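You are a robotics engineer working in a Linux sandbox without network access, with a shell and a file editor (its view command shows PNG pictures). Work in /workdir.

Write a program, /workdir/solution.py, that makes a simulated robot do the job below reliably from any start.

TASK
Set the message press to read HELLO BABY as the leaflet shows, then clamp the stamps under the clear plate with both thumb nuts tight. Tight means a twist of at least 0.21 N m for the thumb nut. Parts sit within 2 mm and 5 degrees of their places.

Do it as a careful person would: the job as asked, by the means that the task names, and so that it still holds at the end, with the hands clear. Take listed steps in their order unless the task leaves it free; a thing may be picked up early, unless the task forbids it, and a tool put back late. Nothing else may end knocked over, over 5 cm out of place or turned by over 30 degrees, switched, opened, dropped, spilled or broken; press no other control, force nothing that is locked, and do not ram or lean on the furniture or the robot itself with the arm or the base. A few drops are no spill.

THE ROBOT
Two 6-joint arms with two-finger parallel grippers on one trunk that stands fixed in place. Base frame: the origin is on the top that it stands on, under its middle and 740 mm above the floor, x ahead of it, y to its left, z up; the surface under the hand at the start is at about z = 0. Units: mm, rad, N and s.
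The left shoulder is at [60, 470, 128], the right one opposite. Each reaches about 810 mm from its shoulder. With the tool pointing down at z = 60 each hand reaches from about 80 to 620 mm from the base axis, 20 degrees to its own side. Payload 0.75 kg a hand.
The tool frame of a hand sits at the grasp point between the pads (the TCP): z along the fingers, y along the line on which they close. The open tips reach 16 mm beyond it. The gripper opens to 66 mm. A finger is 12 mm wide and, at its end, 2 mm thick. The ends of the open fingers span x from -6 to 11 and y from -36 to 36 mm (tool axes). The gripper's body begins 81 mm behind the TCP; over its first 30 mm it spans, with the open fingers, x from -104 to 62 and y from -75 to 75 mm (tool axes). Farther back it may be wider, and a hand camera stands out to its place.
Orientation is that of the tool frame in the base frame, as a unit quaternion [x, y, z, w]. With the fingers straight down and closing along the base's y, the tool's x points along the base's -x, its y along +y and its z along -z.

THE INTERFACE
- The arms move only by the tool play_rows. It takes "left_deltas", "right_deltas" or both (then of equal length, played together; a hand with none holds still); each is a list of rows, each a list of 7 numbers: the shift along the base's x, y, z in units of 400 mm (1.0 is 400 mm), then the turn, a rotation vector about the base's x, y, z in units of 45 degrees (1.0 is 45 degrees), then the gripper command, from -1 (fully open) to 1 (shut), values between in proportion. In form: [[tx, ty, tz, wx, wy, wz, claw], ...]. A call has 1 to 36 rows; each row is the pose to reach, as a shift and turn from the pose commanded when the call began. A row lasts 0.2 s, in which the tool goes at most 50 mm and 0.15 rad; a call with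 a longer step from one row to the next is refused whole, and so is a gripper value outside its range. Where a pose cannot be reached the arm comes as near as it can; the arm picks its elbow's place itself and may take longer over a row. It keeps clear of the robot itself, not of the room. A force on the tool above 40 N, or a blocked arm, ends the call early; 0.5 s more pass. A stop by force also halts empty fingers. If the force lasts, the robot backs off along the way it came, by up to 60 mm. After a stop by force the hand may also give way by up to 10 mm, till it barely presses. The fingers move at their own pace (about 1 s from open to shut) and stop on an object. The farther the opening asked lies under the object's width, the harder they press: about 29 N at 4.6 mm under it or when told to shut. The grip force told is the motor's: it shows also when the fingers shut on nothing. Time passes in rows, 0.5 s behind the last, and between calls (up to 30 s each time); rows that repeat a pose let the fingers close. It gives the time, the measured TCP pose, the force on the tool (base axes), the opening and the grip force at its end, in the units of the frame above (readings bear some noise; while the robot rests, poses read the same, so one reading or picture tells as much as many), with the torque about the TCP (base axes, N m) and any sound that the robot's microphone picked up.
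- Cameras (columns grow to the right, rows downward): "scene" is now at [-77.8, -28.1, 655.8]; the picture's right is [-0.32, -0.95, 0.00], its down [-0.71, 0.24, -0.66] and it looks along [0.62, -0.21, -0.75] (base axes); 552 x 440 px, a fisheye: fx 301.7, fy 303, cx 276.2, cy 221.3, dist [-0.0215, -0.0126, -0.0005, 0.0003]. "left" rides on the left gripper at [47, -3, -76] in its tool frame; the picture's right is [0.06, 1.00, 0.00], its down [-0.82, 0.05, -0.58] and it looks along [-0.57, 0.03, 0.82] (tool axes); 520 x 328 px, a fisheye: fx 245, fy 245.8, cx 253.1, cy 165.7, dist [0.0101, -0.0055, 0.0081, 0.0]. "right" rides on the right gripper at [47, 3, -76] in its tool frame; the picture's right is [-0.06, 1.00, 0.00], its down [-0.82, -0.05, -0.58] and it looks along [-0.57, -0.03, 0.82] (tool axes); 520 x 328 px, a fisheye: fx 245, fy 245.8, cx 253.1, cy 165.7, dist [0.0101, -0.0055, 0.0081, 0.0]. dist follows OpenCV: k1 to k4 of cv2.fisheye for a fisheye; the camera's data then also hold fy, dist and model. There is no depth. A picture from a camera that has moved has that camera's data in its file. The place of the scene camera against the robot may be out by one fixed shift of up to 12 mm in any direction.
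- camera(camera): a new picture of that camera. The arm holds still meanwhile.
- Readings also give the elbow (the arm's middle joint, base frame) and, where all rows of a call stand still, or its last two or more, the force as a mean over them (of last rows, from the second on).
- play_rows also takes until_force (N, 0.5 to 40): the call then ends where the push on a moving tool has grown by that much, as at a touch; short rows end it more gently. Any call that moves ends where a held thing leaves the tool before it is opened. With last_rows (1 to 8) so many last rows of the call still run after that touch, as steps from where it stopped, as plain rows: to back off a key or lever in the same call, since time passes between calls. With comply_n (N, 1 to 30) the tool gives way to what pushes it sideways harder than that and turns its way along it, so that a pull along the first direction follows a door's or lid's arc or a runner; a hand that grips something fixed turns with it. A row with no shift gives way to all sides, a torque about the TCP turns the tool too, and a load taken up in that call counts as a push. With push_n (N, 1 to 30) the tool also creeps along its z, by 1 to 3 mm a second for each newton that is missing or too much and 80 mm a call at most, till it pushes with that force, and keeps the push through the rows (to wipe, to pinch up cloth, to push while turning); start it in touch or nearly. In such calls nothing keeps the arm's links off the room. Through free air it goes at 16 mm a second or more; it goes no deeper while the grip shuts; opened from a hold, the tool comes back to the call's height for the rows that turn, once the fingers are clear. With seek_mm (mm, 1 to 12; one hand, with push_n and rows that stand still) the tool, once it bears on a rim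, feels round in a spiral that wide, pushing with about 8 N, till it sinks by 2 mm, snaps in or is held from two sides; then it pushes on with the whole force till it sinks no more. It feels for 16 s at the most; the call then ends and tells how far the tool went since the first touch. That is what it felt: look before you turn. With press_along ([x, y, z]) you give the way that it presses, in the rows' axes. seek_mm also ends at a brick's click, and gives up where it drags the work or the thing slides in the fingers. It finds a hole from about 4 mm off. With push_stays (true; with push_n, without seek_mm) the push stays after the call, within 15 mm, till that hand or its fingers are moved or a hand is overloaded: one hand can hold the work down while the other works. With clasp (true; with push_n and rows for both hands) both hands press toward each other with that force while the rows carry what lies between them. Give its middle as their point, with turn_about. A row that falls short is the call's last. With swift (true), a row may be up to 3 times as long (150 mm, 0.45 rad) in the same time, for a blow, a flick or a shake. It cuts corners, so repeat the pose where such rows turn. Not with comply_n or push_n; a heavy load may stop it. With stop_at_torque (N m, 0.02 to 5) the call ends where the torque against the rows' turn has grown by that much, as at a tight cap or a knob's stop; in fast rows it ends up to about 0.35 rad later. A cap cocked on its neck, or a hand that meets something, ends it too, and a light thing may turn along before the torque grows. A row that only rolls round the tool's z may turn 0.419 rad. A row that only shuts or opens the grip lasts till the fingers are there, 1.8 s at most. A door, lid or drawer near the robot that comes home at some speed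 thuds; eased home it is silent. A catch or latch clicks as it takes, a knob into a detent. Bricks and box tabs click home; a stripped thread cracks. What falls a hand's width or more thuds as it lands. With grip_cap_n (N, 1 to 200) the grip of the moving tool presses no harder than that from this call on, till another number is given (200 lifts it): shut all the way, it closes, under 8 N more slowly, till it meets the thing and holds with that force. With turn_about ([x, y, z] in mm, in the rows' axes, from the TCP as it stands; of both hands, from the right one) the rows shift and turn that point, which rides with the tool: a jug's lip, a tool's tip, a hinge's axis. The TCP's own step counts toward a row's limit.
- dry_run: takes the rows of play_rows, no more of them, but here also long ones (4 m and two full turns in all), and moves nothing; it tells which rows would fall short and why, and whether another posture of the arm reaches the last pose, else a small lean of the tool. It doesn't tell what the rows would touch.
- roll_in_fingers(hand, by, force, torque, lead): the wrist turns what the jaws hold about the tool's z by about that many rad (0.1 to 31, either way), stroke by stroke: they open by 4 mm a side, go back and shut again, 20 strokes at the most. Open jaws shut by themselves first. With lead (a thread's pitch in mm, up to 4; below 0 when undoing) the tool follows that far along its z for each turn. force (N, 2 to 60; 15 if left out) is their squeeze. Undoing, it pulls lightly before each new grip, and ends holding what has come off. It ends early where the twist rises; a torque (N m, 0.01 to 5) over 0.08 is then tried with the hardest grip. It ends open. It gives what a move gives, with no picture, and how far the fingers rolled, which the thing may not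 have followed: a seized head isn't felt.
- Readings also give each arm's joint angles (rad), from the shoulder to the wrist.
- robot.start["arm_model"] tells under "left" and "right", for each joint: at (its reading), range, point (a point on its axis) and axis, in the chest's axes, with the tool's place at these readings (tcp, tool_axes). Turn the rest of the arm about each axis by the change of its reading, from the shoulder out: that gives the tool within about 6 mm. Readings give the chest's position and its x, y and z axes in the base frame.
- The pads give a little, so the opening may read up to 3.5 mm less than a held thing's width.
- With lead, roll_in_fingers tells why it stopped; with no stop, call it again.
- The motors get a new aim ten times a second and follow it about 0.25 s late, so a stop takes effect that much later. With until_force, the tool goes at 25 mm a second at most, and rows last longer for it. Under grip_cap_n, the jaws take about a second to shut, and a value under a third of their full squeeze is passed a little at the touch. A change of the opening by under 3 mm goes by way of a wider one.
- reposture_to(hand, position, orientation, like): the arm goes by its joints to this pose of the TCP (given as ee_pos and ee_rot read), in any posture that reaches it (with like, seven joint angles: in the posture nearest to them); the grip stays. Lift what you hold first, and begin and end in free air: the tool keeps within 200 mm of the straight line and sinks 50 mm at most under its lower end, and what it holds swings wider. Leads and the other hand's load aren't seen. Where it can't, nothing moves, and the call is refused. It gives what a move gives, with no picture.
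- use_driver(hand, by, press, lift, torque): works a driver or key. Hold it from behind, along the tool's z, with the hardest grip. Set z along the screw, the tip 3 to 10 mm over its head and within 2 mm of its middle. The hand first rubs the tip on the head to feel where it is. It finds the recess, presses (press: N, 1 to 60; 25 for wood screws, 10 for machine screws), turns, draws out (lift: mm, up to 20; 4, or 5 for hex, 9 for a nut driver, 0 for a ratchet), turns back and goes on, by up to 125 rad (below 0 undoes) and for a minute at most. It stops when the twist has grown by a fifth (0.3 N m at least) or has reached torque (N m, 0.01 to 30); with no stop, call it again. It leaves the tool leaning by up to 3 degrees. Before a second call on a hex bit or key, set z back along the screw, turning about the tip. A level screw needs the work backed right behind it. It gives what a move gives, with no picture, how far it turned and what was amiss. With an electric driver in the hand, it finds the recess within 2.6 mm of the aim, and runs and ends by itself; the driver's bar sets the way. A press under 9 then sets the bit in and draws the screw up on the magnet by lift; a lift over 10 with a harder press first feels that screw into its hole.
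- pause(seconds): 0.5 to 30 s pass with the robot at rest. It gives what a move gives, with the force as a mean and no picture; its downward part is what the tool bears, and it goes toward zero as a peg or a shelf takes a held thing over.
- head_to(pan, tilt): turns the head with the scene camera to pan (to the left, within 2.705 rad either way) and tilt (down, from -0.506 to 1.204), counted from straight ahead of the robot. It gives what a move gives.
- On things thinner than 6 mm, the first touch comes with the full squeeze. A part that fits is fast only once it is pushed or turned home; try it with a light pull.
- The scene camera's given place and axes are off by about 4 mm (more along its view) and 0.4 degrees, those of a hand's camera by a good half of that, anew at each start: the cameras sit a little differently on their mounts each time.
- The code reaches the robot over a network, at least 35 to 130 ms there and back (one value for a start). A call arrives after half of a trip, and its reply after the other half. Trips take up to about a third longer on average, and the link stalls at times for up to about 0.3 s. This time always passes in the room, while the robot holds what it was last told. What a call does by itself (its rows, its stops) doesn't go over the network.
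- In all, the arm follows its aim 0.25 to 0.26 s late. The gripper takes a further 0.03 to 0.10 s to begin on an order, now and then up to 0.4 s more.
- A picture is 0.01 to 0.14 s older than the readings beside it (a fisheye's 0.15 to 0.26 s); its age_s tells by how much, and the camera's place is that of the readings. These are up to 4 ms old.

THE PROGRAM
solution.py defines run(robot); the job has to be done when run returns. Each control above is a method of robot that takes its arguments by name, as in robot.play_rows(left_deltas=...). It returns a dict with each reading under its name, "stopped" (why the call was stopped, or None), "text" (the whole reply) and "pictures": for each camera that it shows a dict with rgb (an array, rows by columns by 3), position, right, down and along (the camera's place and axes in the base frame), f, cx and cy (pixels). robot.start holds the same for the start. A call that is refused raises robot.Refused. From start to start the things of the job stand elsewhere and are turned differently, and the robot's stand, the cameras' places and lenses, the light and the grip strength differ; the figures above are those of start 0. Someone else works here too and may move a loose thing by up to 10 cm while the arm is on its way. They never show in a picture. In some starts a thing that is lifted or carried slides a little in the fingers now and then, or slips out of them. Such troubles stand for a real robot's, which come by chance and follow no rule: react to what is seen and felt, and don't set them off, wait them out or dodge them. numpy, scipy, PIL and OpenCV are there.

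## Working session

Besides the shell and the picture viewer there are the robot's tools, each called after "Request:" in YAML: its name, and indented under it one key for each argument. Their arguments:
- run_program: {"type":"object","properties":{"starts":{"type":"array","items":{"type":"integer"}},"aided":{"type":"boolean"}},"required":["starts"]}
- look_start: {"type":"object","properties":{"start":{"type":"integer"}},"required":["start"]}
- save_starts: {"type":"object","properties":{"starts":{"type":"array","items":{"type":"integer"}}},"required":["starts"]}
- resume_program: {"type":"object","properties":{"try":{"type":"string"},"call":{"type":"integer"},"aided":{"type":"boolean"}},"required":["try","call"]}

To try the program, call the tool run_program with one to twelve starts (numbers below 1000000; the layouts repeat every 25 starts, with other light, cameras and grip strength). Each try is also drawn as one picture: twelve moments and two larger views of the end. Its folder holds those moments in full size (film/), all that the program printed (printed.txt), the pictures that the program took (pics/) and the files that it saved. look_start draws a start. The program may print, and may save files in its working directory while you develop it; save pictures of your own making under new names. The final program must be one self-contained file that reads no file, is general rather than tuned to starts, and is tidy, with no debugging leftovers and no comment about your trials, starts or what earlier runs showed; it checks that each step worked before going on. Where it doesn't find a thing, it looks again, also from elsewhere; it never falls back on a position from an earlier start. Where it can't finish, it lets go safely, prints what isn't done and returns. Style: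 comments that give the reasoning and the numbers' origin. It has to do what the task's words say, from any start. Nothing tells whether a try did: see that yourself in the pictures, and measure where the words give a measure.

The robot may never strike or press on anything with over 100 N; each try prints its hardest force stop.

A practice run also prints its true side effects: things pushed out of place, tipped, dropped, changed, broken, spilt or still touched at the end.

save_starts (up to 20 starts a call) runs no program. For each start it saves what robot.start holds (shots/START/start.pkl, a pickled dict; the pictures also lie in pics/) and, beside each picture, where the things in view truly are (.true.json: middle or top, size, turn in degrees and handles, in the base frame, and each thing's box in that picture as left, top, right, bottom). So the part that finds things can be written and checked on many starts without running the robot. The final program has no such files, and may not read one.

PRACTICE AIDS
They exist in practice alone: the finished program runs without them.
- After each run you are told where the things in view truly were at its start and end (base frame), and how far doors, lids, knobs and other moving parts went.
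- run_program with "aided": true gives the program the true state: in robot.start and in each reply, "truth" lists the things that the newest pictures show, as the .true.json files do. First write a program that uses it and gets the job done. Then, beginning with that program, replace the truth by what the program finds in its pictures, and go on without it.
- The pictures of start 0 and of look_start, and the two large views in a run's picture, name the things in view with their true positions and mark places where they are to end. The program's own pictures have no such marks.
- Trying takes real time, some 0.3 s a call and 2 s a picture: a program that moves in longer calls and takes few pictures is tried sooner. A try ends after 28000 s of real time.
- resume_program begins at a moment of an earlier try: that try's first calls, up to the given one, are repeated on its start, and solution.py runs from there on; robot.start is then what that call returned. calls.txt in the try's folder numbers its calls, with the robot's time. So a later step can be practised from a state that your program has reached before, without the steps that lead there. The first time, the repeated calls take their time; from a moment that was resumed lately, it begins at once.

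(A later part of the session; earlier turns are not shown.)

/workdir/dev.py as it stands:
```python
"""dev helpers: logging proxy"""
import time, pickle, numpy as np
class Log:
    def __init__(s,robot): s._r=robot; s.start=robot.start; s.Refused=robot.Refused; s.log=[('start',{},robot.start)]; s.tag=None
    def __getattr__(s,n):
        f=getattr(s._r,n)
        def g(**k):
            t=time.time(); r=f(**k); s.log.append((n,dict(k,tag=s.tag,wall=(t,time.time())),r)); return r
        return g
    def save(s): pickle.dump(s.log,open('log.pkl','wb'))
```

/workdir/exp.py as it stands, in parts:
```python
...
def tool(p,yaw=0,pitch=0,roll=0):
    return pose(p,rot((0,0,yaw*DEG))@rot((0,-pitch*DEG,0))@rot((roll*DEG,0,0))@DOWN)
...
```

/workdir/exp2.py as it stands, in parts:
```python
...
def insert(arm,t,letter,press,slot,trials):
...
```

```bash
cd /workdir && cat exp.py exp2.py; cat solution.py
```

```text
"""dev helpers for aided experiments"""
from core import *
from dev import Log
np.set_printoptions(linewidth=220,suppress=True,precision=2)
DOWN=rot((0,math.pi,0))
def tool(p,yaw=0,pitch=0,roll=0):
    return pose(p,rot((0,0,yaw*DEG))@rot((0,-pitch*DEG,0))@rot((roll*DEG,0,0))@DOWN)
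def coarse(v,g,sd0):
    l=np.log(v.rgb+8);c=l[...,1]-l[...,0]
    teal=np.clip((c-np.percentile(c[~v.covered],35)-.1)/.1,0,1).astype(np.float32);teal[v.covered|(v.grey<45)]=0
    teal=cv2.GaussianBlur(teal,(0,0),1.5)
    pos=[];neg=[]
    for a in(1,-1):
        for b in(1,-1):
            pos+=[(a*50,b*v_,18) for v_ in(80,88,96,106)]+[(a*u,b*106,18) for u in(27,34,42)]
            neg+=[(a*39,b*v_,20) for v_ in(80,88,96)]+[(a*u,b*95,20) for u in(24,32)]+[(a*50,b*66,18),(a*12,b*106,18)]
    X=apply(g,np.array(pos+neg,float));w=np.r_[np.ones(len(pos)),-np.ones(len(neg))]
    rs=np.random.default_rng(0);best=np.zeros(6);sd=np.array(sd0)
    for it in range(6):
        V=best+rs.normal(size=(2000,6))*sd;V[0]=best
        Y=X[None]+np.cross(V[:,None,3:],X[None])+V[:,None,:3]
        s=v.sample(teal,v.project(Y))@w-.3*((V/sd0)**2).sum(1)
        best=V[s.argmax()];sd=sd*.65
    return from_twist(best)@g
def PL(g): return press_lines(inverse(g)[:3,3])
def solve(arm,S,press):
    sd=np.r_[[.04]*6,[.006]*4,5,5,.01];x0=np.r_[np.zeros(6),.004,-.003,-.015,-.003,press[:2,3],0]
    x=np.r_[arm.errors,press[:2,3],0]
    def res(x):
        out=[(x-x0)/sd]
        for q,f in S:
            e=to_twist(inverse(f.pose)@inverse(arm.pose_at(q,x[:10])@arm.mount)@flat(x[10],x[11],0,x[12]))
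            C=np.linalg.inv(f.information+1e-6*np.eye(6))*4+np.diag([.7]*3+[.004]*3)**2
            r=np.linalg.solve(np.linalg.cholesky(C),e);out.append(r/(1+r@r/20)**.25)
        return np.concatenate(out)
    for it in range(6):
        r=res(x);J=np.array([(res(x+np.eye(13)[j]*sd[j]*.01)-r)/.01 for j in range(13)]).T
        x=x-np.linalg.lstsq(J,r,rcond=None)[0]*sd
    arm.errors=x[:10];return flat(x[10],x[11],0,x[12])
def calibrate(arm,press):
    v=View(arm.robot.start['pictures'][arm.name])
    f=v.fit(finger_lines(arm.opening),inverse(arm.mount),spread(2.5,.004),(12,8,4,2,2));arm.mount=inverse(f.pose)
    print('mount',f.quality,arm.mount[:3,3])
    S=[];c=press[:3,3];s=1 if arm.name=='left' else -1;P=press
    for i,(yaw,pit,z) in enumerate(((0,-15,150),(-s*90,-10,130),(-s*160,-10,130),(s*10,-10,100),(-s*60,10,110))):
        T=tool(c+(0,s*25,z),yaw,pit)
        if arm.joints_for(T) is None: print('skip',i);continue
        arm.go(T);v=arm.look();g=inverse(v.pose)@P
        st=coarse(v,g,np.array([5,5,5,.04,.04,.04])*(1 if i<2 else .5))
        f=v.fit(PL(st),g,spread(8,.04) if i<2 else spread(4,.015),(8,4,2,2),start=st);S.append((arm.q,f))
        P=solve(arm,S,press);print(i,round(f.quality,2),f.count,to_twist(inverse(g)@f.pose)*[1,1,1,1e3,1e3,1e3],arm.errors*1e3,P[:2,3],arm.friction*1e3)
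    return P
def find_stamp(v,P,letter):
    g=inverse(v.pose)@P
    l=np.log(v.rgb+8);m=(l[...,0]+l[...,2]-2*l[...,1]>.35)&~v.covered
    n,lab,st,ce=cv2.connectedComponentsWithStats(m.astype(np.uint8));u=v.project(apply(g,(0,0,22)))
    i=np.argmin([np.hypot(*(c-u))+(1e3 if s[4]<40 else 0) for c,s in zip(ce,st)]);c=st[i,:2]+st[i,2:4]/2
    a=apply(g,(0,0,22));g=pose(v.rays(c)*np.linalg.norm(a)-a)@g
    f=v.fit(stamp_lines(letter),g,spread((4,4,2),(.015,.015,.05)),(10,4,2,2),own=[HEAD])
    return f
def truth(robot,name):
    return [t for t in robot.start['truth'] if name in t['name']]
def tpose(t,h): return flat(*t['centre'][:2],t['centre'][2]-h,np.radians(t['yaw']+90))
def grasp(P,depth,turn=0,pitch=0):
    return P@tool((0,0,22-depth),90+turn,pitch)@pose(-TIPS)
def show(arm,tag):
    r=arm.reply;h=arm.name
    print(tag,arm.pose[:3,3],'F',r.get(h+'_mean force',r[h+'_ft_force']),'M',r[h+'_moment'],'w',r[h+'_grip_width'],r[h+'_finger_force'],'t',r['t'],r['stopped'],[l for l in r['text'].split('\n') if 'sound' in l.lower() or 'heard' in l])
import os; os.environ['OMP_NUM_THREADS']=os.environ['OPENBLAS_NUM_THREADS']='1'
import sys; sys.path.insert(0,'/workdir')
from exp import *
M=[1,1,1,1e3,1e3,1e3]
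def swing(arm,T,**k): arm.follow([arm.q+(arm.joints_for(T)-arm.q)*s for s in np.linspace(0,1,20)],**k)
def best_turn(arm,fs,turns):
    return min(turns,key=lambda k:max(abs((arm.joints_for(f(k)) if arm.joints_for(f(k)) is not None else np.full(6,9))[5]) for f in fs))
def fitpress(arm,v,Pr,oth=()):
    g=inverse(v.pose)@Pr;f=v.fit(PL(g),g,spread(2,.008),others=oth);return v.pose@f.pose,f
def insert(arm,t,letter,press,slot,trials):
    P=tpose(t,11)
    turn=best_turn(arm,[lambda k:grasp(P,9,k),lambda k:grasp(press,9,k)],(0,180))
    G=grasp(P,9,turn);swing(arm,raised(G,110));arm.go(raised(G,25),opening=44)
    v=arm.look();f=find_stamp(v,P,letter);print('stamp',f.quality,f.count,to_twist(inverse(P)@v.pose@f.pose));P=v.pose@f.pose
    G=grasp(P,8,turn);arm.go(G);arm.grip(0);arm.go(raised(G,60))
    H0=H=inverse(G)@P
    def inhand(v):
        f=v.fit(stamp_lines(letter),inverse(arm.mount)@H0,spread((.7,2,2),(.04,.015,.015)),own=[HEAD]);return arm.mount@f.pose
    H=inhand(arm.look());print('inhand',to_twist(inverse(H0)@H)*M)
    seat=lambda Pr:Pr@flat(*POCKETS[slot],SEAT)
    swing(arm,raised(seat(press)@inverse(H),70));Pr=press
    def measure(tag):
        v=arm.look();H=inhand(v);Pr,f=fitpress(arm,v,press,moved(inverse(arm.mount)@H,[HEAD]))
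        e=to_twist(inverse(seat(Pr))@arm.pose@H);print('  ',tag,round(f.quality,2),e*M,to_twist(inverse(H0)@H)[:3]);return H,Pr,e
    arm.go(raised(seat(Pr)@inverse(H),20));H,Pr,e=measure('high')
    rs=np.random.default_rng(slot)
    for k in range(trials):
        miss=pose((*(rs.uniform(-1.3,1.3,2)*(k<trials-1)),0));T=seat(Pr)@miss@inverse(H)
        arm.go(raised(T,9));H,Pr,e=measure('hover %s'%miss[:2,3]);T=seat(Pr)@miss@inverse(H)
        arm.go(raised(T,2.5),touching=True);z=arm.pose_at(arm.reading())[2,3]-T[2,3]
        _,_,e=measure('down z %.1f F %s'%(z,arm.reply[arm.name+'_ft_force']))
        if e[2]>4.3:
            a=np.arange(1,25)*math.pi/4
            arm.play([arm.joints_for(pose((r*math.cos(x),r*math.sin(x),2.5))@T) for x,r in zip(a,a/a[-1]*2.5)]+[arm.joints_for(raised(T,2.5))],touching=True)
            z=arm.pose_at(arm.reading())[2,3]-T[2,3];_,_,e=measure('spiral z %.1f F %s'%(z,arm.reply[arm.name+'_ft_force']))
        if k<trials-1: arm.go(raised(T,10),touching=True)
    arm.go(raised(T,0),touching=True);measure('seat');arm.grip(33);arm.go(raised(arm.pose,40));arm.look();arm.go(raised(arm.pose,70))
def fit_thing(v,P,model,H,test,prior):
    g=inverse(v.pose)@P;l=np.log(v.rgb+8);m=test(l)&~v.covered
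    n,lab,st,ce=cv2.connectedComponentsWithStats(m.astype(np.uint8));a=apply(g,(0,0,H-5));u=v.project(a)
    i=np.argmin([np.hypot(*(c-u))+(1e3 if s[4]<200 else 0) for c,s in zip(ce,st)]);r=v.rays(ce[i])
    g=pose(r*np.linalg.norm(a)-a)@g;f=v.fit(model(inverse(g)[:3,3]),g,prior,(10,4,2,2));print('thing',f.quality,to_twist(inverse(P)@v.pose@f.pose)*M);return v.pose@f.pose
def plate(arm,t,press):
    P=flat(*t['centre'][:2],0,np.radians(t['yaw']+90));gr=lambda P,k:P@tool((0,0,23),k)@pose(-TIPS)
    k0,k1=min([(a,b) for a in(0,180) for b in(0,180)],key=lambda k:max(abs(arm.joints_for(gr(P,k[0]))[5]) if arm.joints_for(gr(P,k[0])) is not None else 9,abs(arm.joints_for(gr(press,k[1]))[5]) if arm.joints_for(gr(press,k[1])) is not None else 9))
    swing(arm,raised(gr(P,k0),100));arm.go(raised(gr(P,k0),30),opening=46)
    P=fit_thing(arm.look(),P,plate_lines,35,lambda l:l[...,1]-l[...,0]>.08,spread(3,(.015,.015,.04)))
    G=gr(P,k0);arm.go(G);arm.grip(0);show(arm,'knob');arm.look();arm.go(raised(G,20),pace=.3);arm.look();arm.go(raised(G,80));arm.look()
    H=inverse(G)@P;seat=lambda Pr:Pr@flat(0,0,33,(k1-k0)*DEG)
    swing(arm,raised(seat(press)@inverse(H),60),pace=.6);Pr=press
    for h in(35,20,18):
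        arm.go(raised(seat(Pr)@inverse(H),h));v=arm.look();g=inverse(arm.mount)@H
        f=v.fit(plate_lines(inverse(g)[:3,3]),g,spread(1,.02));H=arm.mount@f.pose;Pr,f2=fitpress(arm,v,press,moved(f.pose,[KNOB]))
        print(h,f.quality,to_twist(inverse(g)@f.pose)*M,f2.quality,to_twist(inverse(seat(Pr))@arm.pose@H)*M)
    for h in(12,5,-1):
        T=raised(seat(Pr)@inverse(H),h);arm.go(T,touching=True);show(arm,'plate %d %.1f'%(h,arm.pose_at(arm.reading())[2,3]-T[2,3]));arm.look()
    arm.grip(42);arm.go(raised(arm.pose,40));arm.look();arm.go(raised(arm.pose,70));arm.look()
def nut(arm,t,press,stud):
    P=flat(*t['centre'][:2],0,np.radians(t['yaw']));gr=lambda P,k:P@tool((0,0,6),k)@pose(-TIPS)
    k0=best_turn(arm,[lambda k:gr(P,k)],range(0,360,45))
    swing(arm,raised(gr(P,k0),100));arm.go(raised(gr(P,k0),30),opening=46)
    P=fit_thing(arm.look(),P,nut_lines,15,lambda l:l[...,0]-l[...,1]>.4,spread(3,(.015,.015,.08)))
    G=gr(P,k0);arm.go(G);arm.grip(0);show(arm,'nut');arm.go(raised(G,100));H=inverse(G)@P
    def inhand(v):
        g=inverse(arm.mount)@H;f=v.fit(nut_lines(inverse(g)[:3,3]),g,spread(1.5,(.04,.04,.1)));print(' inhand',f.quality,to_twist(inverse(g)@f.pose)*M);return arm.mount@f.pose
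    H=inhand(arm.look())
    top=lambda Pr:Pr@flat(*STUDS[stud],49)@tool((0,0,0),90)@pose(axes=H[:3,:3])@inverse(H)
    swing(arm,raised(top(press),60));Pr=press
    for h in(25,6):
        arm.go(raised(top(Pr),h));v=arm.look();H=inhand(v);Pr,f=fitpress(arm,v,press,moved(inverse(arm.mount)@H,[NUT]));print(h,f.quality,to_twist(inverse(press)@Pr)*M,apply(inverse(Pr)@arm.pose@H,(0,0,0)))
    for h in(0,-3,-6):
        T=raised(top(Pr),h);arm.go(T,touching=True);show(arm,'nut %d %.1f'%(h,arm.pose_at(arm.reading())[2,3]-T[2,3]));arm.look()
    for i in range(4):
        r=arm.robot.roll_in_fingers(hand=arm.name,by=(7,31,31,31)[i],force=15,torque=.3,lead=1.0);arm.reply=r;arm.lose_track()
        print('\n'.join(l for l in r['text'].split('\n') if not l.startswith(('left','chest','head'))));show(arm,'roll');arm.look()
        if 'twist' in r['text'] and i>0 and 'rose' in r['text']: break
    arm.go(raised(arm.pose,50));arm.look()
import os; os.environ['OMP_NUM_THREADS']=os.environ['OPENBLAS_NUM_THREADS']='1'
import sys,pickle; sys.path.insert(0,'/workdir')
from exp2 import *
def which0(robot):
    for s in range(40):
        if np.allclose(pickle.load(open(f'/workdir/shots/{s}/start.pkl','rb'))['pictures']['right']['position'],robot.start['pictures']['right']['position'],atol=.3): return s
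def extra(r): return [l for l in r['text'].split('\n') if not l.startswith(('left','right','chest','head','t:'))]
def raw(arm,twists,rest=3,**k):
    rows=[[*map(float,np.array(t[:3])/400),*map(float,np.array(t[3:])/(45*DEG)),1-2*arm.asked/66] for t in twists]
    arm.reply=arm.robot.play_rows(**{arm.name+'_deltas':rows+rows[-1:]*rest},**k)
    t=twists[-1];arm.aim=pose(arm.aim[:3,3]+t[:3],rot(t[3:])@arm.aim[:3,:3])

def tilt_trials(arm,t,letter,press,slot,trials):
    P=tpose(t,11)
    turn=best_turn(arm,[lambda k:grasp(P,9,k),lambda k:grasp(press,9,k)],(0,180))
    G=grasp(P,9,turn);swing(arm,raised(G,110));arm.go(raised(G,25),opening=44)
    v=arm.look();f=find_stamp(v,P,letter);print('stamp',f.quality,(v.pose@f.pose)[:3,3]);P=v.pose@f.pose
    G=grasp(P,8,turn);arm.go(G);arm.grip(0);arm.go(raised(G,60))
    H0=H=inverse(G)@P
    def inhand(v):
        f=v.fit(stamp_lines(letter),inverse(arm.mount)@H0,spread((1,1,2),(.02,.06,.02)),own=[HEAD]);return arm.mount@f.pose
    H=inhand(arm.look())
    seat=lambda Pr:Pr@flat(*POCKETS[slot],SEAT)
    swing(arm,raised(seat(press)@inverse(H),70));Pr=press
    def measure(tag):
        v=arm.look();H=inhand(v);Pr,f=fitpress(arm,v,press,moved(inverse(arm.mount)@H,[HEAD]))
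        e=to_twist(inverse(seat(Pr))@arm.pose@H);print('  ',tag,round(f.quality,2),e*M,(to_twist(inverse(H0)@H)*M)[[1,2,3]],arm.reply[arm.name+'_ft_force']);return H,Pr,e
    rs=np.random.default_rng(slot)
    sx,sy=np.sign(arm.link.shoulder[:2]-seat(press)[:2,3])
    for k in range(trials):
        miss=pose((*rs.uniform(-1.2,1.2,2),0))
        def at(tilt,off,depth): return seat(Pr)@miss@pose((sx*(13.2-.8*off),sy*(11.4-off),11-depth),rot(tilt*DEG*np.array([-sy,sx,0])))@pose((-13*sx,-11*sy,-5))@inverse(H)
        arm.go(at(9,2,-30));arm.go(at(9,2,-18));v=arm.look();H=inhand(v);Pr,f=fitpress(arm,v,press,moved(inverse(arm.mount)@H,[HEAD]));print('trial',k,miss[:2,3],round(f.quality,2))
        arm.go(at(9,2,2.3),touching=True)
        if k%3==0: v=arm.look();h=inhand(v);p,f=fitpress(arm,v,press,moved(inverse(arm.mount)@h,[HEAD]));print('   corner',(apply(inverse(seat(p))@arm.pose@h,(13*sx,11*sy,5))-(13.2*sx,11.4*sy,11))*(-sx,-sy,-1))
        arm.go(at(9,-3.5,3),touching=True,pace=.1)
        if k%3==0: v=arm.look();h=inhand(v);p,f=fitpress(arm,v,press,moved(inverse(arm.mount)@h,[HEAD]));print('   corner',(apply(inverse(seat(p))@arm.pose@h,(13*sx,11*sy,5))-(13.2*sx,11.4*sy,11))*(-sx,-sy,-1))
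        arm.go(at(4.5,-3.5,5),at(0,-2.5,6.5),touching=True,pace=.3);arm.go(at(0,.3,6.5),touching=True)
        measure('end')
        if k<trials-1: arm.go(at(0,.3,-10),touching=True)
    arm.grip(33);arm.go(raised(arm.pose,30));v=arm.look();Pr,f=fitpress(arm,v,press);g=inverse(v.pose)@seat(Pr);f=v.fit(stamp_lines(letter),g,spread(3,.05),own=[HEAD]);print('released',f.quality,to_twist(inverse(g)@f.pose)*M);arm.go(raised(arm.pose,70))
def spin(arm,to,step=.4,**k):
    d=(to-arm.q[5]);n=int(abs(d)/step)+1;z=arm.aim[:3,2]*arm.link.hand
    raw(arm,[np.r_[0,0,0,z*d*(i+1)/n] for i in range(n)],rest=2,**k);arm.q=arm.q.copy();arm.q[5]=to
def nut2(arm,t,press,stud,trials,cap):
    P=flat(*t['centre'][:2],0,np.radians(t['yaw']));gr=lambda P,k:P@tool((0,0,5),k)@pose((0,0,-TIPS[2]))
    k0=best_turn(arm,[lambda k:gr(P,k)],range(0,360,45))
    swing(arm,raised(gr(P,k0),100));arm.go(raised(gr(P,k0),30),opening=46)
    P=fit_thing(arm.look(),P,nut_lines,15,lambda l:l[...,0]-l[...,1]>.4,spread(3,(.015,.015,.08)))
    G=gr(P,k0);arm.go(G);arm.grip(0);show(arm,'nut');arm.go(raised(G,100));H=inverse(G)@P
    def inhand(v):
        g=inverse(arm.mount)@H;f=v.fit(nut_lines(inverse(g)[:3,3]),g,spread(1.5,(.04,.04,.1)));return arm.mount@f.pose
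    H=inhand(arm.look())
    top=lambda Pr:Pr@flat(*STUDS[stud],49)@tool((0,0,0),90)@pose(axes=H[:3,:3])@inverse(H)
    swing(arm,raised(top(press),60));Pr=press;rs=np.random.default_rng(1)
    def measure(tag):
        v=arm.look();h=inhand(v);p,f=fitpress(arm,v,press,moved(inverse(arm.mount)@h,[NUT]));N=inverse(p@flat(*STUDS[stud]))@arm.pose@h
        print('  ',tag,N[:3,3],N[:2,2]*1e3,'in hand',h[:3,3],arm.reply[arm.name+'_ft_force']);return h,p,N[2,3]
    for k in range(trials+4):
        arm.go(raised(top(Pr),25));arm.go(raised(top(Pr),14));H,Pr,z=measure('hover')
        miss=pose((*rs.uniform(-1,1,2)*(k<trials),0));T=miss@top(Pr)
        arm.go(raised(T,-2.5),touching=True);_,_,z=measure('down %s'%miss[:2,3])
        if z>47.6:
            a=np.arange(1,31)*math.pi/5
            raw(arm,[np.r_[r*math.cos(x),r*math.sin(x),0,0,0,0] for x,r in zip(a,1.5+a/a[-1]*4)]+[np.zeros(6)],rest=1);_,_,z=measure('spiral')
        if z<47.6 and k>=trials: break
        arm.go(raised(T,8),touching=True)
    arm.go(raised(T,-5.5),touching=True);measure('seat')
    s=arm.link.hand
    def state(tag):
        r=arm.reply;h=arm.name;print(tag,'t',r['t'],'roll',r[h+'_joint angles'][6],'p',arm.pose_at(arm.reading())[:3,3],'F',r[h+'_ft_force'],'M',r[h+'_moment'],'w',r[h+'_grip_width'],r[h+'_finger_force'],extra(r))
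    for i in range(11):
        spin(arm,s*2.9);state('turned %d'%i)
        if arm.reply[arm.name+'_moment'][2]>.3 or arm.opening<20: break
        arm.grip(38);arm.q=arm.reading();arm.q[5]=s*2.9;arm.aim0=arm.aim
        spin(arm,-s*2.9);v=arm.look();g=inverse(arm.mount)@H
        f=max([v.fit(nut_lines(inverse(g@flat(0,0,0,a*DEG))[:3,3]),g@flat(0,0,0,a*DEG),spread(3,(.04,.04,.1)),(10,4,2,2)) for a in(0,15,30)],key=lambda f:f.quality);h=arm.mount@f.pose
        p,_=fitpress(arm,v,press,moved(f.pose,[NUT]));N=inverse(p@flat(*STUDS[stud]))@arm.pose@h;print('   nut',round(f.quality,2),N[:3,3],round(yaw_of(N)/DEG%45),'in hand',h[:3,3])
        if f.quality<.5: break
        raw(arm,[np.r_[arm.pose[:3,:3]@(h[:3,3]-(0,0,21.5))*.6,0,0,0]],rest=1)
        arm.grip(0,grip_cap_n=cap)
    arm.grip(38);spin(arm,0);arm.look();arm.grip(0,grip_cap_n=200)
    for i in range(14):
        spin(arm,arm.q[5]+s*.02);state('tight')
        if arm.reply[arm.name+'_moment'][2]>.55: break
    arm.grip(40);arm.look();raw(arm,[np.array([0,0,30,0,0,0]),np.array([0,0,60,0,0,0])]);arm.look()
def mast(arm,R):
    for T in(tool((200,-150,100),0,0),tool((170,-130,60),-140,40),tool((70,-200,80),90,-40)):
        if arm.joints_for(T) is None: print('no');continue
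        swing(arm,T);arm.look()
    for yaw in(0,90,180,-90):
      for a,b in(((200,-12,25),(20,-12,25)),((0,-200,25),(0,-20,25)),((-60,-200,25),(-60,-20,25)),((250,-470,25),(100,-470,25))):
        T=tool(a,yaw)
        if arm.joints_for(raised(T,100)) is None: print('no',yaw,a);continue
        swing(arm,raised(T,100));d=np.array(b)-a
        rows=[[*map(float,(d*i/18-(0,0,100))/400),0,0,0,-1] for i in range(19)]
        print(yaw,a,b,[l for l in R.dry_run(right_deltas=rows)['text'].split('\n')])
    swing(arm,tool((300,-470,230),0))
    for pan,tilt in((0,.75),(.5,1.1),(-.5,1.1)):
        print(extra(R.head_to(pan=pan,tilt=tilt)));R.camera(camera='scene')
def run(robot):
    R=Log(robot);S=int(os.getcwd().split('start')[-1])
    try:
        A={h:Arm(R,h) for h in('left','right')};P0=tpose(truth(robot,'press frame')[0],28)
        A['left'].go(tool((300,470,230),20));arm=A['right']
        if S==7: return mast(arm,R)
        if S in(3,103):
            arm.go(tool((300,-470,230),-20));arm=A['left'];press=calibrate(arm,P0)
            return tilt_trials(arm,[t for t in truth(robot,'letter b') if t['centre'][1]>0][0],'B',press,5,12)
        press=calibrate(arm,P0)
        if S in(28,128): return tilt_trials(arm,truth(robot,'letter h')[0],'H',press,2,12)
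        arm.go(tool((330,-380,200),-20));arm=A['left'];press2=calibrate(arm,P0)
        plate(arm,truth(robot,'clamp plate')[0],press2);swing(arm,tool((330,380,200),20))
        nut2(A['right'],min(truth(robot,'thumb nut'),key=lambda t:t['centre'][0]),press,1,4,8 if S==53 else 14)
    finally: R.save()
```

```bash
cd /workdir && cat top.py lst.py dev.py mont.py zoom.py sv.py an10.py; python lst.py 0 3 12 17; ls shots/0 shots/0/pics; cat shots/0/pics/*scene.true.json | head -c 3000
```

```text
from core import *; import pickle,json
def shot(s): return pickle.load(open(f'/workdir/shots/{s}/start.pkl','rb'))
def things(s):
    T={}
    for c in ['scene','left','right']:
        for t in json.load(open(f'/workdir/shots/{s}/pics/000_{c}.true.json'))['things']: T[(t['name'],tuple(t['centre']))]=t
    return list(T.values())
def top(v,z=0,res=3):
    x,y=np.meshgrid(np.arange(800,-150,-res),np.arange(600,-600,-res),indexing='ij')
    u=v.pixels(np.stack([x,y,x*0+z],-1).astype(float));return v.sample(v.rgb,u)*v.shows(u)[...,None]
if __name__=='__main__':
    from mont import mont
    mont([top(View(shot(s)['pictures']['scene']))[...,::-1].astype(np.uint8) for s in (1,2,4,5,6,8,9,10,12,13,17,20)],'v/a.png',1,4)
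    for s in range(40):
        T=things(s);L=[t for t in T if t['name']=='leaflet'];P=[t for t in T if 'press' in t['name']]
        if L and P: print(s,P[0]['centre'][:2],np.array(L[0]['centre'][:2])-P[0]['centre'][:2],L[0]['yaw'],L[0]['size'])
import json,sys,pickle
for s in map(int,sys.argv[1:]):
    T={}
    for c in ['scene','left','right']:
        for t in json.load(open(f'shots/{s}/pics/000_{c}.true.json'))['things']:
            T[(t['name'],tuple(t['centre']))]=t
    st=pickle.load(open(f'shots/{s}/start.pkl','rb'))
    print('==',s,st['head pan, tilt'],st['pictures']['scene']['position'],st['chest position'])
    print('  '+'; '.join(f"{t['name'].replace('letter ','').replace(' stamp','')} {int(t['centre'][0])},{int(t['centre'][1])},{int(t['centre'][2])} y{int(t['yaw'])}"+(f" TILT{t['tilt']}" if t['tilt'] else '') for k,t in sorted(T.items())))
"""dev helpers: logging proxy"""
import time, pickle, numpy as np
class Log:
    def __init__(s,robot): s._r=robot; s.start=robot.start; s.Refused=robot.Refused; s.log=[('start',{},robot.start)]; s.tag=None
    def __getattr__(s,n):
        f=getattr(s._r,n)
        def g(**k):
            t=time.time(); r=f(**k); s.log.append((n,dict(k,tag=s.tag,wall=(t,time.time())),r)); return r
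        return g
    def save(s): pickle.dump(s.log,open('log.pkl','wb'))
import sys,cv2,numpy as np
def mont(files,out,scale=1.0,cols=2,rot=False):
    ims=[]
    for f in files:
        im=cv2.imread(f) if isinstance(f,str) else f
        if rot: im=im[::-1,::-1]
        im=cv2.resize(im,None,fx=scale,fy=scale,interpolation=cv2.INTER_CUBIC)
        if isinstance(f,str): cv2.putText(im,f.split('/')[-1][:-4],(3,14),0,0.5,(0,255,255),1)
        ims.append(im)
    H=max(i.shape[0] for i in ims);W=max(i.shape[1] for i in ims)
    rows=(len(ims)+cols-1)//cols
    M=np.zeros((rows*H,cols*W,3),np.uint8)
    for k,i in enumerate(ims): M[k//cols*H:k//cols*H+i.shape[0],k%cols*W:k%cols*W+i.shape[1]]=i
    cv2.imwrite(out,M)
if __name__=='__main__':
    mont(sys.argv[5:],sys.argv[1],float(sys.argv[2]),int(sys.argv[3]),sys.argv[4]=='r')
import pickle,cv2,numpy as np
def pics(d,cam=None):
    L=pickle.load(open(d+'/log.pkl','rb'))
    return [p for n,k,r in L if n=='camera' for c,p in r['pictures'].items() if cam in(None,c)]
def zoom(rgb,box=None,s=3,grid=True):
    x0,y0,x1,y1=box or (0,0,rgb.shape[1],rgb.shape[0])
    im=cv2.resize(np.ascontiguousarray(rgb[y0:y1,x0:x1,::-1]),None,fx=s,fy=s,interpolation=cv2.INTER_CUBIC)
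    if grid:
        for x in range((x0+19)//20*20,x1,20): X=int((x-x0+.5)*s); cv2.line(im,(X,0),(X,8),(0,255,255)); cv2.putText(im,str(x),(X-10,20),0,0.35,(0,255,255))
        for y in range((y0+19)//20*20,y1,20): Y=int((y-y0+.5)*s); cv2.line(im,(0,Y),(8,Y),(0,255,255)); cv2.putText(im,str(y),(10,Y+4),0,0.35,(0,255,255))
    return im
from top import *; from mont import mont
ims=[]
for s in (2,6,9,17,20,31):
    v=View(shot(s)['pictures']['scene']);rgb=top(v,12,2)[100:,50:-50];l=np.log(cv2.GaussianBlur(rgb,(0,0),1.2)+8)
    ok=rgb.mean(2)>60
    m=l[...,0]+l[...,2]-2*l[...,1];b=l[...,2]-l[...,0];m-=np.median(m[ok]);b-=np.median(b[ok])
    g=lambda x,k:np.dstack([np.clip(60+x*k,0,255)*ok]*3).astype(np.uint8)
    if s in(6,17,20): ims+=[rgb[...,::-1].astype(np.uint8),g(m,1200),g(b,800)]
mont(ims,'v/a.png',1,3)
from exp import *; from zoom import pics; import pickle
M=[1,1,1,1e3,1e3,1e3]
class Fake:
    def __init__(s,st): s.start=st
def setup(run,h,err):
    L=pickle.load(open(run+'/log.pkl','rb'));arm=Arm(Fake(L[0][2]),h)
    v=View(L[0][2]['pictures'][h]);f=v.fit(finger_lines(arm.opening),inverse(arm.mount),spread(2.5,.004),(12,8,4,2,2));m0=arm.mount;arm.mount=inverse(f.pose)
    arm.errors=np.array(err)*1e-3;out=[]
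    for n,k,r in L[1:]:
        if n!='camera': last=r;continue
        if h in r['pictures']:
            v=View(r['pictures'][h]);q=np.array(last[h+'_joint angles'])[JOINTS];v.pose=arm.pose_at(q)@arm.mount;arm.mask_fingers(v,last[h+'_grip_width']);out.append(v)
    return arm,out
def errs(run,k):
    import re
    l=[l for l in open(run+'/printed.txt') if l.startswith('4 0.')][k];b=re.findall(r'\[([^\]]*)\]',l)
    return [float(x) for x in b[1].split()],flat(*[float(x) for x in b[2].split()])
if __name__=='__main__':
  for run,idx in(('runs/009_start53',(7,8)),('runs/008_start28',range(-9,0))):
    e,P=errs(run,0);arm,V=setup(run,'right',e)
    for i in idx:
        v=V[i];g=inverse(v.pose)@P@flat(0,-84,47);g=inverse(arm.mount)@pose((1,0,21),DOWN)
        fs=[v.fit(nut_lines(inverse(g)[:3,3]),g@flat(0,0,0,a*DEG),spread(3,(.04,.04,.1)),(10,4,2,2)) for a in(0,15,30)];f=max(fs,key=lambda f:f.quality)
        g=inverse(v.pose)@P;f2=v.fit(PL(g),g,spread(2,.008),others=moved(f.pose,[NUT]))
        N=inverse(f2.pose@flat(0,-84,0))@f.pose
        print(run,i,round(f.quality,2),round(f2.quality,2),'nut',N[:3,3],N[:2,2]*1e3,'inhand',(arm.mount@f.pose)[:3,3],'press',to_twist(inverse(P)@v.pose@f2.pose)[:3])
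== 0 [-0.33, 0.852] [-77.8 -28.1 655.8] [-0.1, -0.1, 128.1]
  clamp plate 250,292,18 y-10; a 478,152,11 y36; b 179,-151,11 y93; b 380,38,11 y-23; e 463,-173,11 y138; f 258,57,15 y-90; h 203,-487,11 y-114; l 80,79,11 y-13; l 386,-210,11 y56 TILT90; o 370,-45,12 y-19 TILT13; r 312,-317,15 y-90; v 258,-365,15 y-90; y 420,-79,11 y75; press frame 295,-130,28 y-90; thumb nut 427,-324,8 y-52; thumb nut 470,-422,8 y123
== 3 [-0.115, 0.883] [-75.8  -9.8 653.1] [-0.0, 0.1, 128.0]
  clamp plate 451,362,18 y121; a 61,302,11 y-178; b 334,189,11 y134; b 420,-216,11 y134; e 420,71,11 y131; f 208,207,15 y-90; h 424,-121,11 y-29; l 224,-371,11 y-122; l 365,52,11 y-81; o 86,134,11 y86; r 262,-167,15 y-90; v 208,-215,15 y-90; y 244,166,11 y-4 TILT90; press frame 245,20,28 y-90; thumb nut 80,-174,8 y144; thumb nut 311,-299,8 y5
== 12 [-0.51, 1.201] [-107.   -29.5  629.9] [0.0, 0.0, 128.0]
  clamp plate 398,196,18 y98; leaflet 632,-55,133 y-89; a 400,-218,11 y158; b 169,235,11 y3; b 179,-326,11 y-171; e 372,-454,11 y6; f 258,57,15 y-90; h 387,-346,11 y67; l 326,-272,11 y-58; l 440,59,11 y-95; o 258,105,15 y-90; r 312,-317,15 y-90; y 148,95,11 y122; press frame 295,-130,28 y-90; thumb nut 122,-150,8 y91; thumb nut 450,-43,8 y-74
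== 17 [0.34, 1.201] [-102.8   20.3  629.8] [0.0, -0.1, 128.0]
  clamp plate 367,294,18 y-90; leaflet 568,-3,133 y-89; a 383,-19,11 y54; b 56,-169,11 y-118; b 419,132,11 y147; e 431,22,11 y-30; h 75,-295,11 y129; l 162,253,11 y-56; l 367,-139,11 y-164; o 218,155,12 y142 TILT17; r 262,-167,15 y-90; v 208,-215,15 y-90; y 75,98,11 y113; press frame 245,20,28 y-90; thumb nut 309,-158,8 y59; thumb nut 423,-290,8 y-161
shots/0:
pics
start.pkl

shots/0/pics:
000_left.json
000_left.png
000_left.true.json
000_right.json
000_right.png
000_right.true.json
000_scene.json
000_scene.png
000_scene.true.json
{"time_s": 0.0, "things": [{"name": "letter b stamp", "centre": [380.0, 38.0, 11.0], "size": [22.0, 26.0, 22.0], "yaw": -23.0, "tilt": 0, "foot_top_z": [0.0, 22.0], "box": [184, 260, 197, 272]}, {"name": "letter o stamp", "centre": [370.0, -45.0, 12.0], "size": [22.0, 26.0, 22.0], "yaw": -19.0, "tilt": 13, "foot_top_z": [-1.0, 26.0], "box": [217, 256, 228, 267]}, {"name": "letter y stamp", "centre": [420.0, -79.0, 11.0], "size": [22.0, 26.0, 22.0], "yaw": 75.0, "tilt": 0, "foot_top_z": [0.0, 22.0], "box": [227, 237, 235, 249]}, {"name": "letter l stamp", "centre": [80.0, 79.0, 11.0], "size": [22.0, 26.0, 22.0], "yaw": -13.0, "tilt": 0, "foot_top_z": [0.0, 22.0], "box": [192, 378, 207, 391]}, {"name": "letter a stamp", "centre": [478.0, 152.0, 11.0], "size": [22.0, 26.0, 22.0], "yaw": 36.0, "tilt": 0, "foot_top_z": [0.0, 22.0], "box": [141, 241, 154, 254]}, {"name": "letter e stamp", "centre": [463.0, -173.0, 11.0], "size": [22.0, 26.0, 22.0], "yaw": 138.0, "tilt": 0, "foot_top_z": [0.0, 22.0], "box": [253, 217, 265, 229]}, {"name": "letter l stamp", "centre": [386.0, -210.0, 11.0], "size": [22.0, 26.0, 22.0], "yaw": 56.0, "tilt": 90, "foot_top_z": [0.0, 22.0], "box": [276, 235, 287,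 248]}, {"name": "letter h stamp", "centre": [203.0, -487.0, 11.0], "size": [22.0, 26.0, 22.0], "yaw": -114.0, "tilt": 0, "foot_top_z": [0.0, 22.0], "box": [397, 259, 408, 272]}, {"name": "letter b stamp", "centre": [179.0, -151.0, 11.0], "size": [22.0, 26.0, 22.0], "yaw": 93.0, "tilt": 0, "foot_top_z": [0.0, 22.0], "box": [281, 309, 294, 324]}, {"name": "clamp plate", "centre": [250.0, 292.0, 18.0], "size": [198.0, 78.0, 35.0], "yaw": -10.0, "tilt": 0, "foot_top_z": [0.0, 35.0], "box": [77, 293, 135, 381]}, {"name": "thumb nut", "centre": [427.0, -324.0, 8.0], "size": [28.0, 28.0, 15.0], "yaw": -52.0, "tilt": 0, "foot_top_z": [0.0, 15.0], "box": [310, 216, 320, 225]}, {"name": "thumb nut", "centre": [470.0, -422.0, 8.0], "size": [28.0, 28.0, 15.0], "yaw": 123.0, "tilt": 0, "foot_top_z": [0.0, 15.0], "box": [333, 199, 342, 208]}, {"name": "press frame", "centre": [295.0, -130.0, 28.0], "size": [200.0, 88.0, 41.0], "yaw": -90.0, "tilt": 0, "foot_top_z": [8.0, 49.0], "box": [219, 251, 308, 303]}, {"name": "letter f stamp", "centre": [258.0, 57.0, 15.0], "size": [22.0, 26.0, 22.0], "yaw": -90.0, "tilt": 0, "foot_top_z": [4.0, 26.0], "box": [185, 302, 198, 317]}, {"name": "letter r stamp", "centre": [312.0, -317.0, 15.0], "size": [22.0, 26.0, 22.0], "yaw": -90.0, "tilt": 0, "foot_top_z": [4.0, 26.0], "box": [324, 244, 336, 256]}, {"name": "letter v stamp", "centre": [258.0, -365.0, 15.0], "size": [22.0, 26.0, 22.0], "yaw": -90.0, "tilt": 0, "foot_top_z": [4.0, 26.0], "box": [349, 255, 361, 267]}]}
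```

View /workdir/start0/pics/000_scene.png

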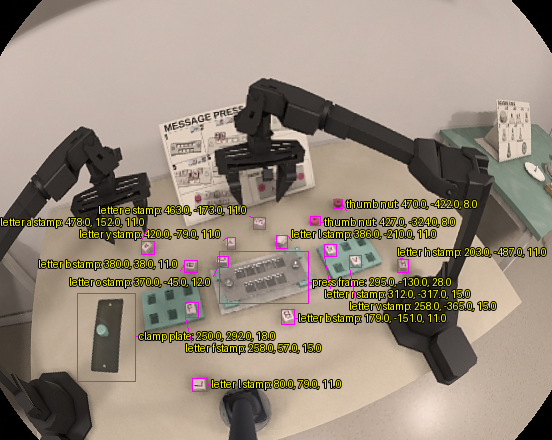

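```bash
cd /workdir && cp solution.py x_old10.py && cat > solution.py <<'E'
import os; os.environ['OMP_NUM_THREADS']=os.environ['OPENBLAS_NUM_THREADS']='1'
import sys,pickle; sys.path.insert(0,'/workdir')
from exp2 import *
def run(robot):
    R=Log(robot)
    try:
        A={h:Arm(R,h) for h in('left','right')}
        A['left'].go(tool((280,470,230),20));A['right'].go(tool((280,-470,230),-20))
        for pan,tilt in((0,1.2),(.45,1.1),(-.45,1.1)):
            R.head_to(pan=pan,tilt=tilt);R.camera(camera='scene')
    finally: R.save()
E
```

```text
(no output)
```

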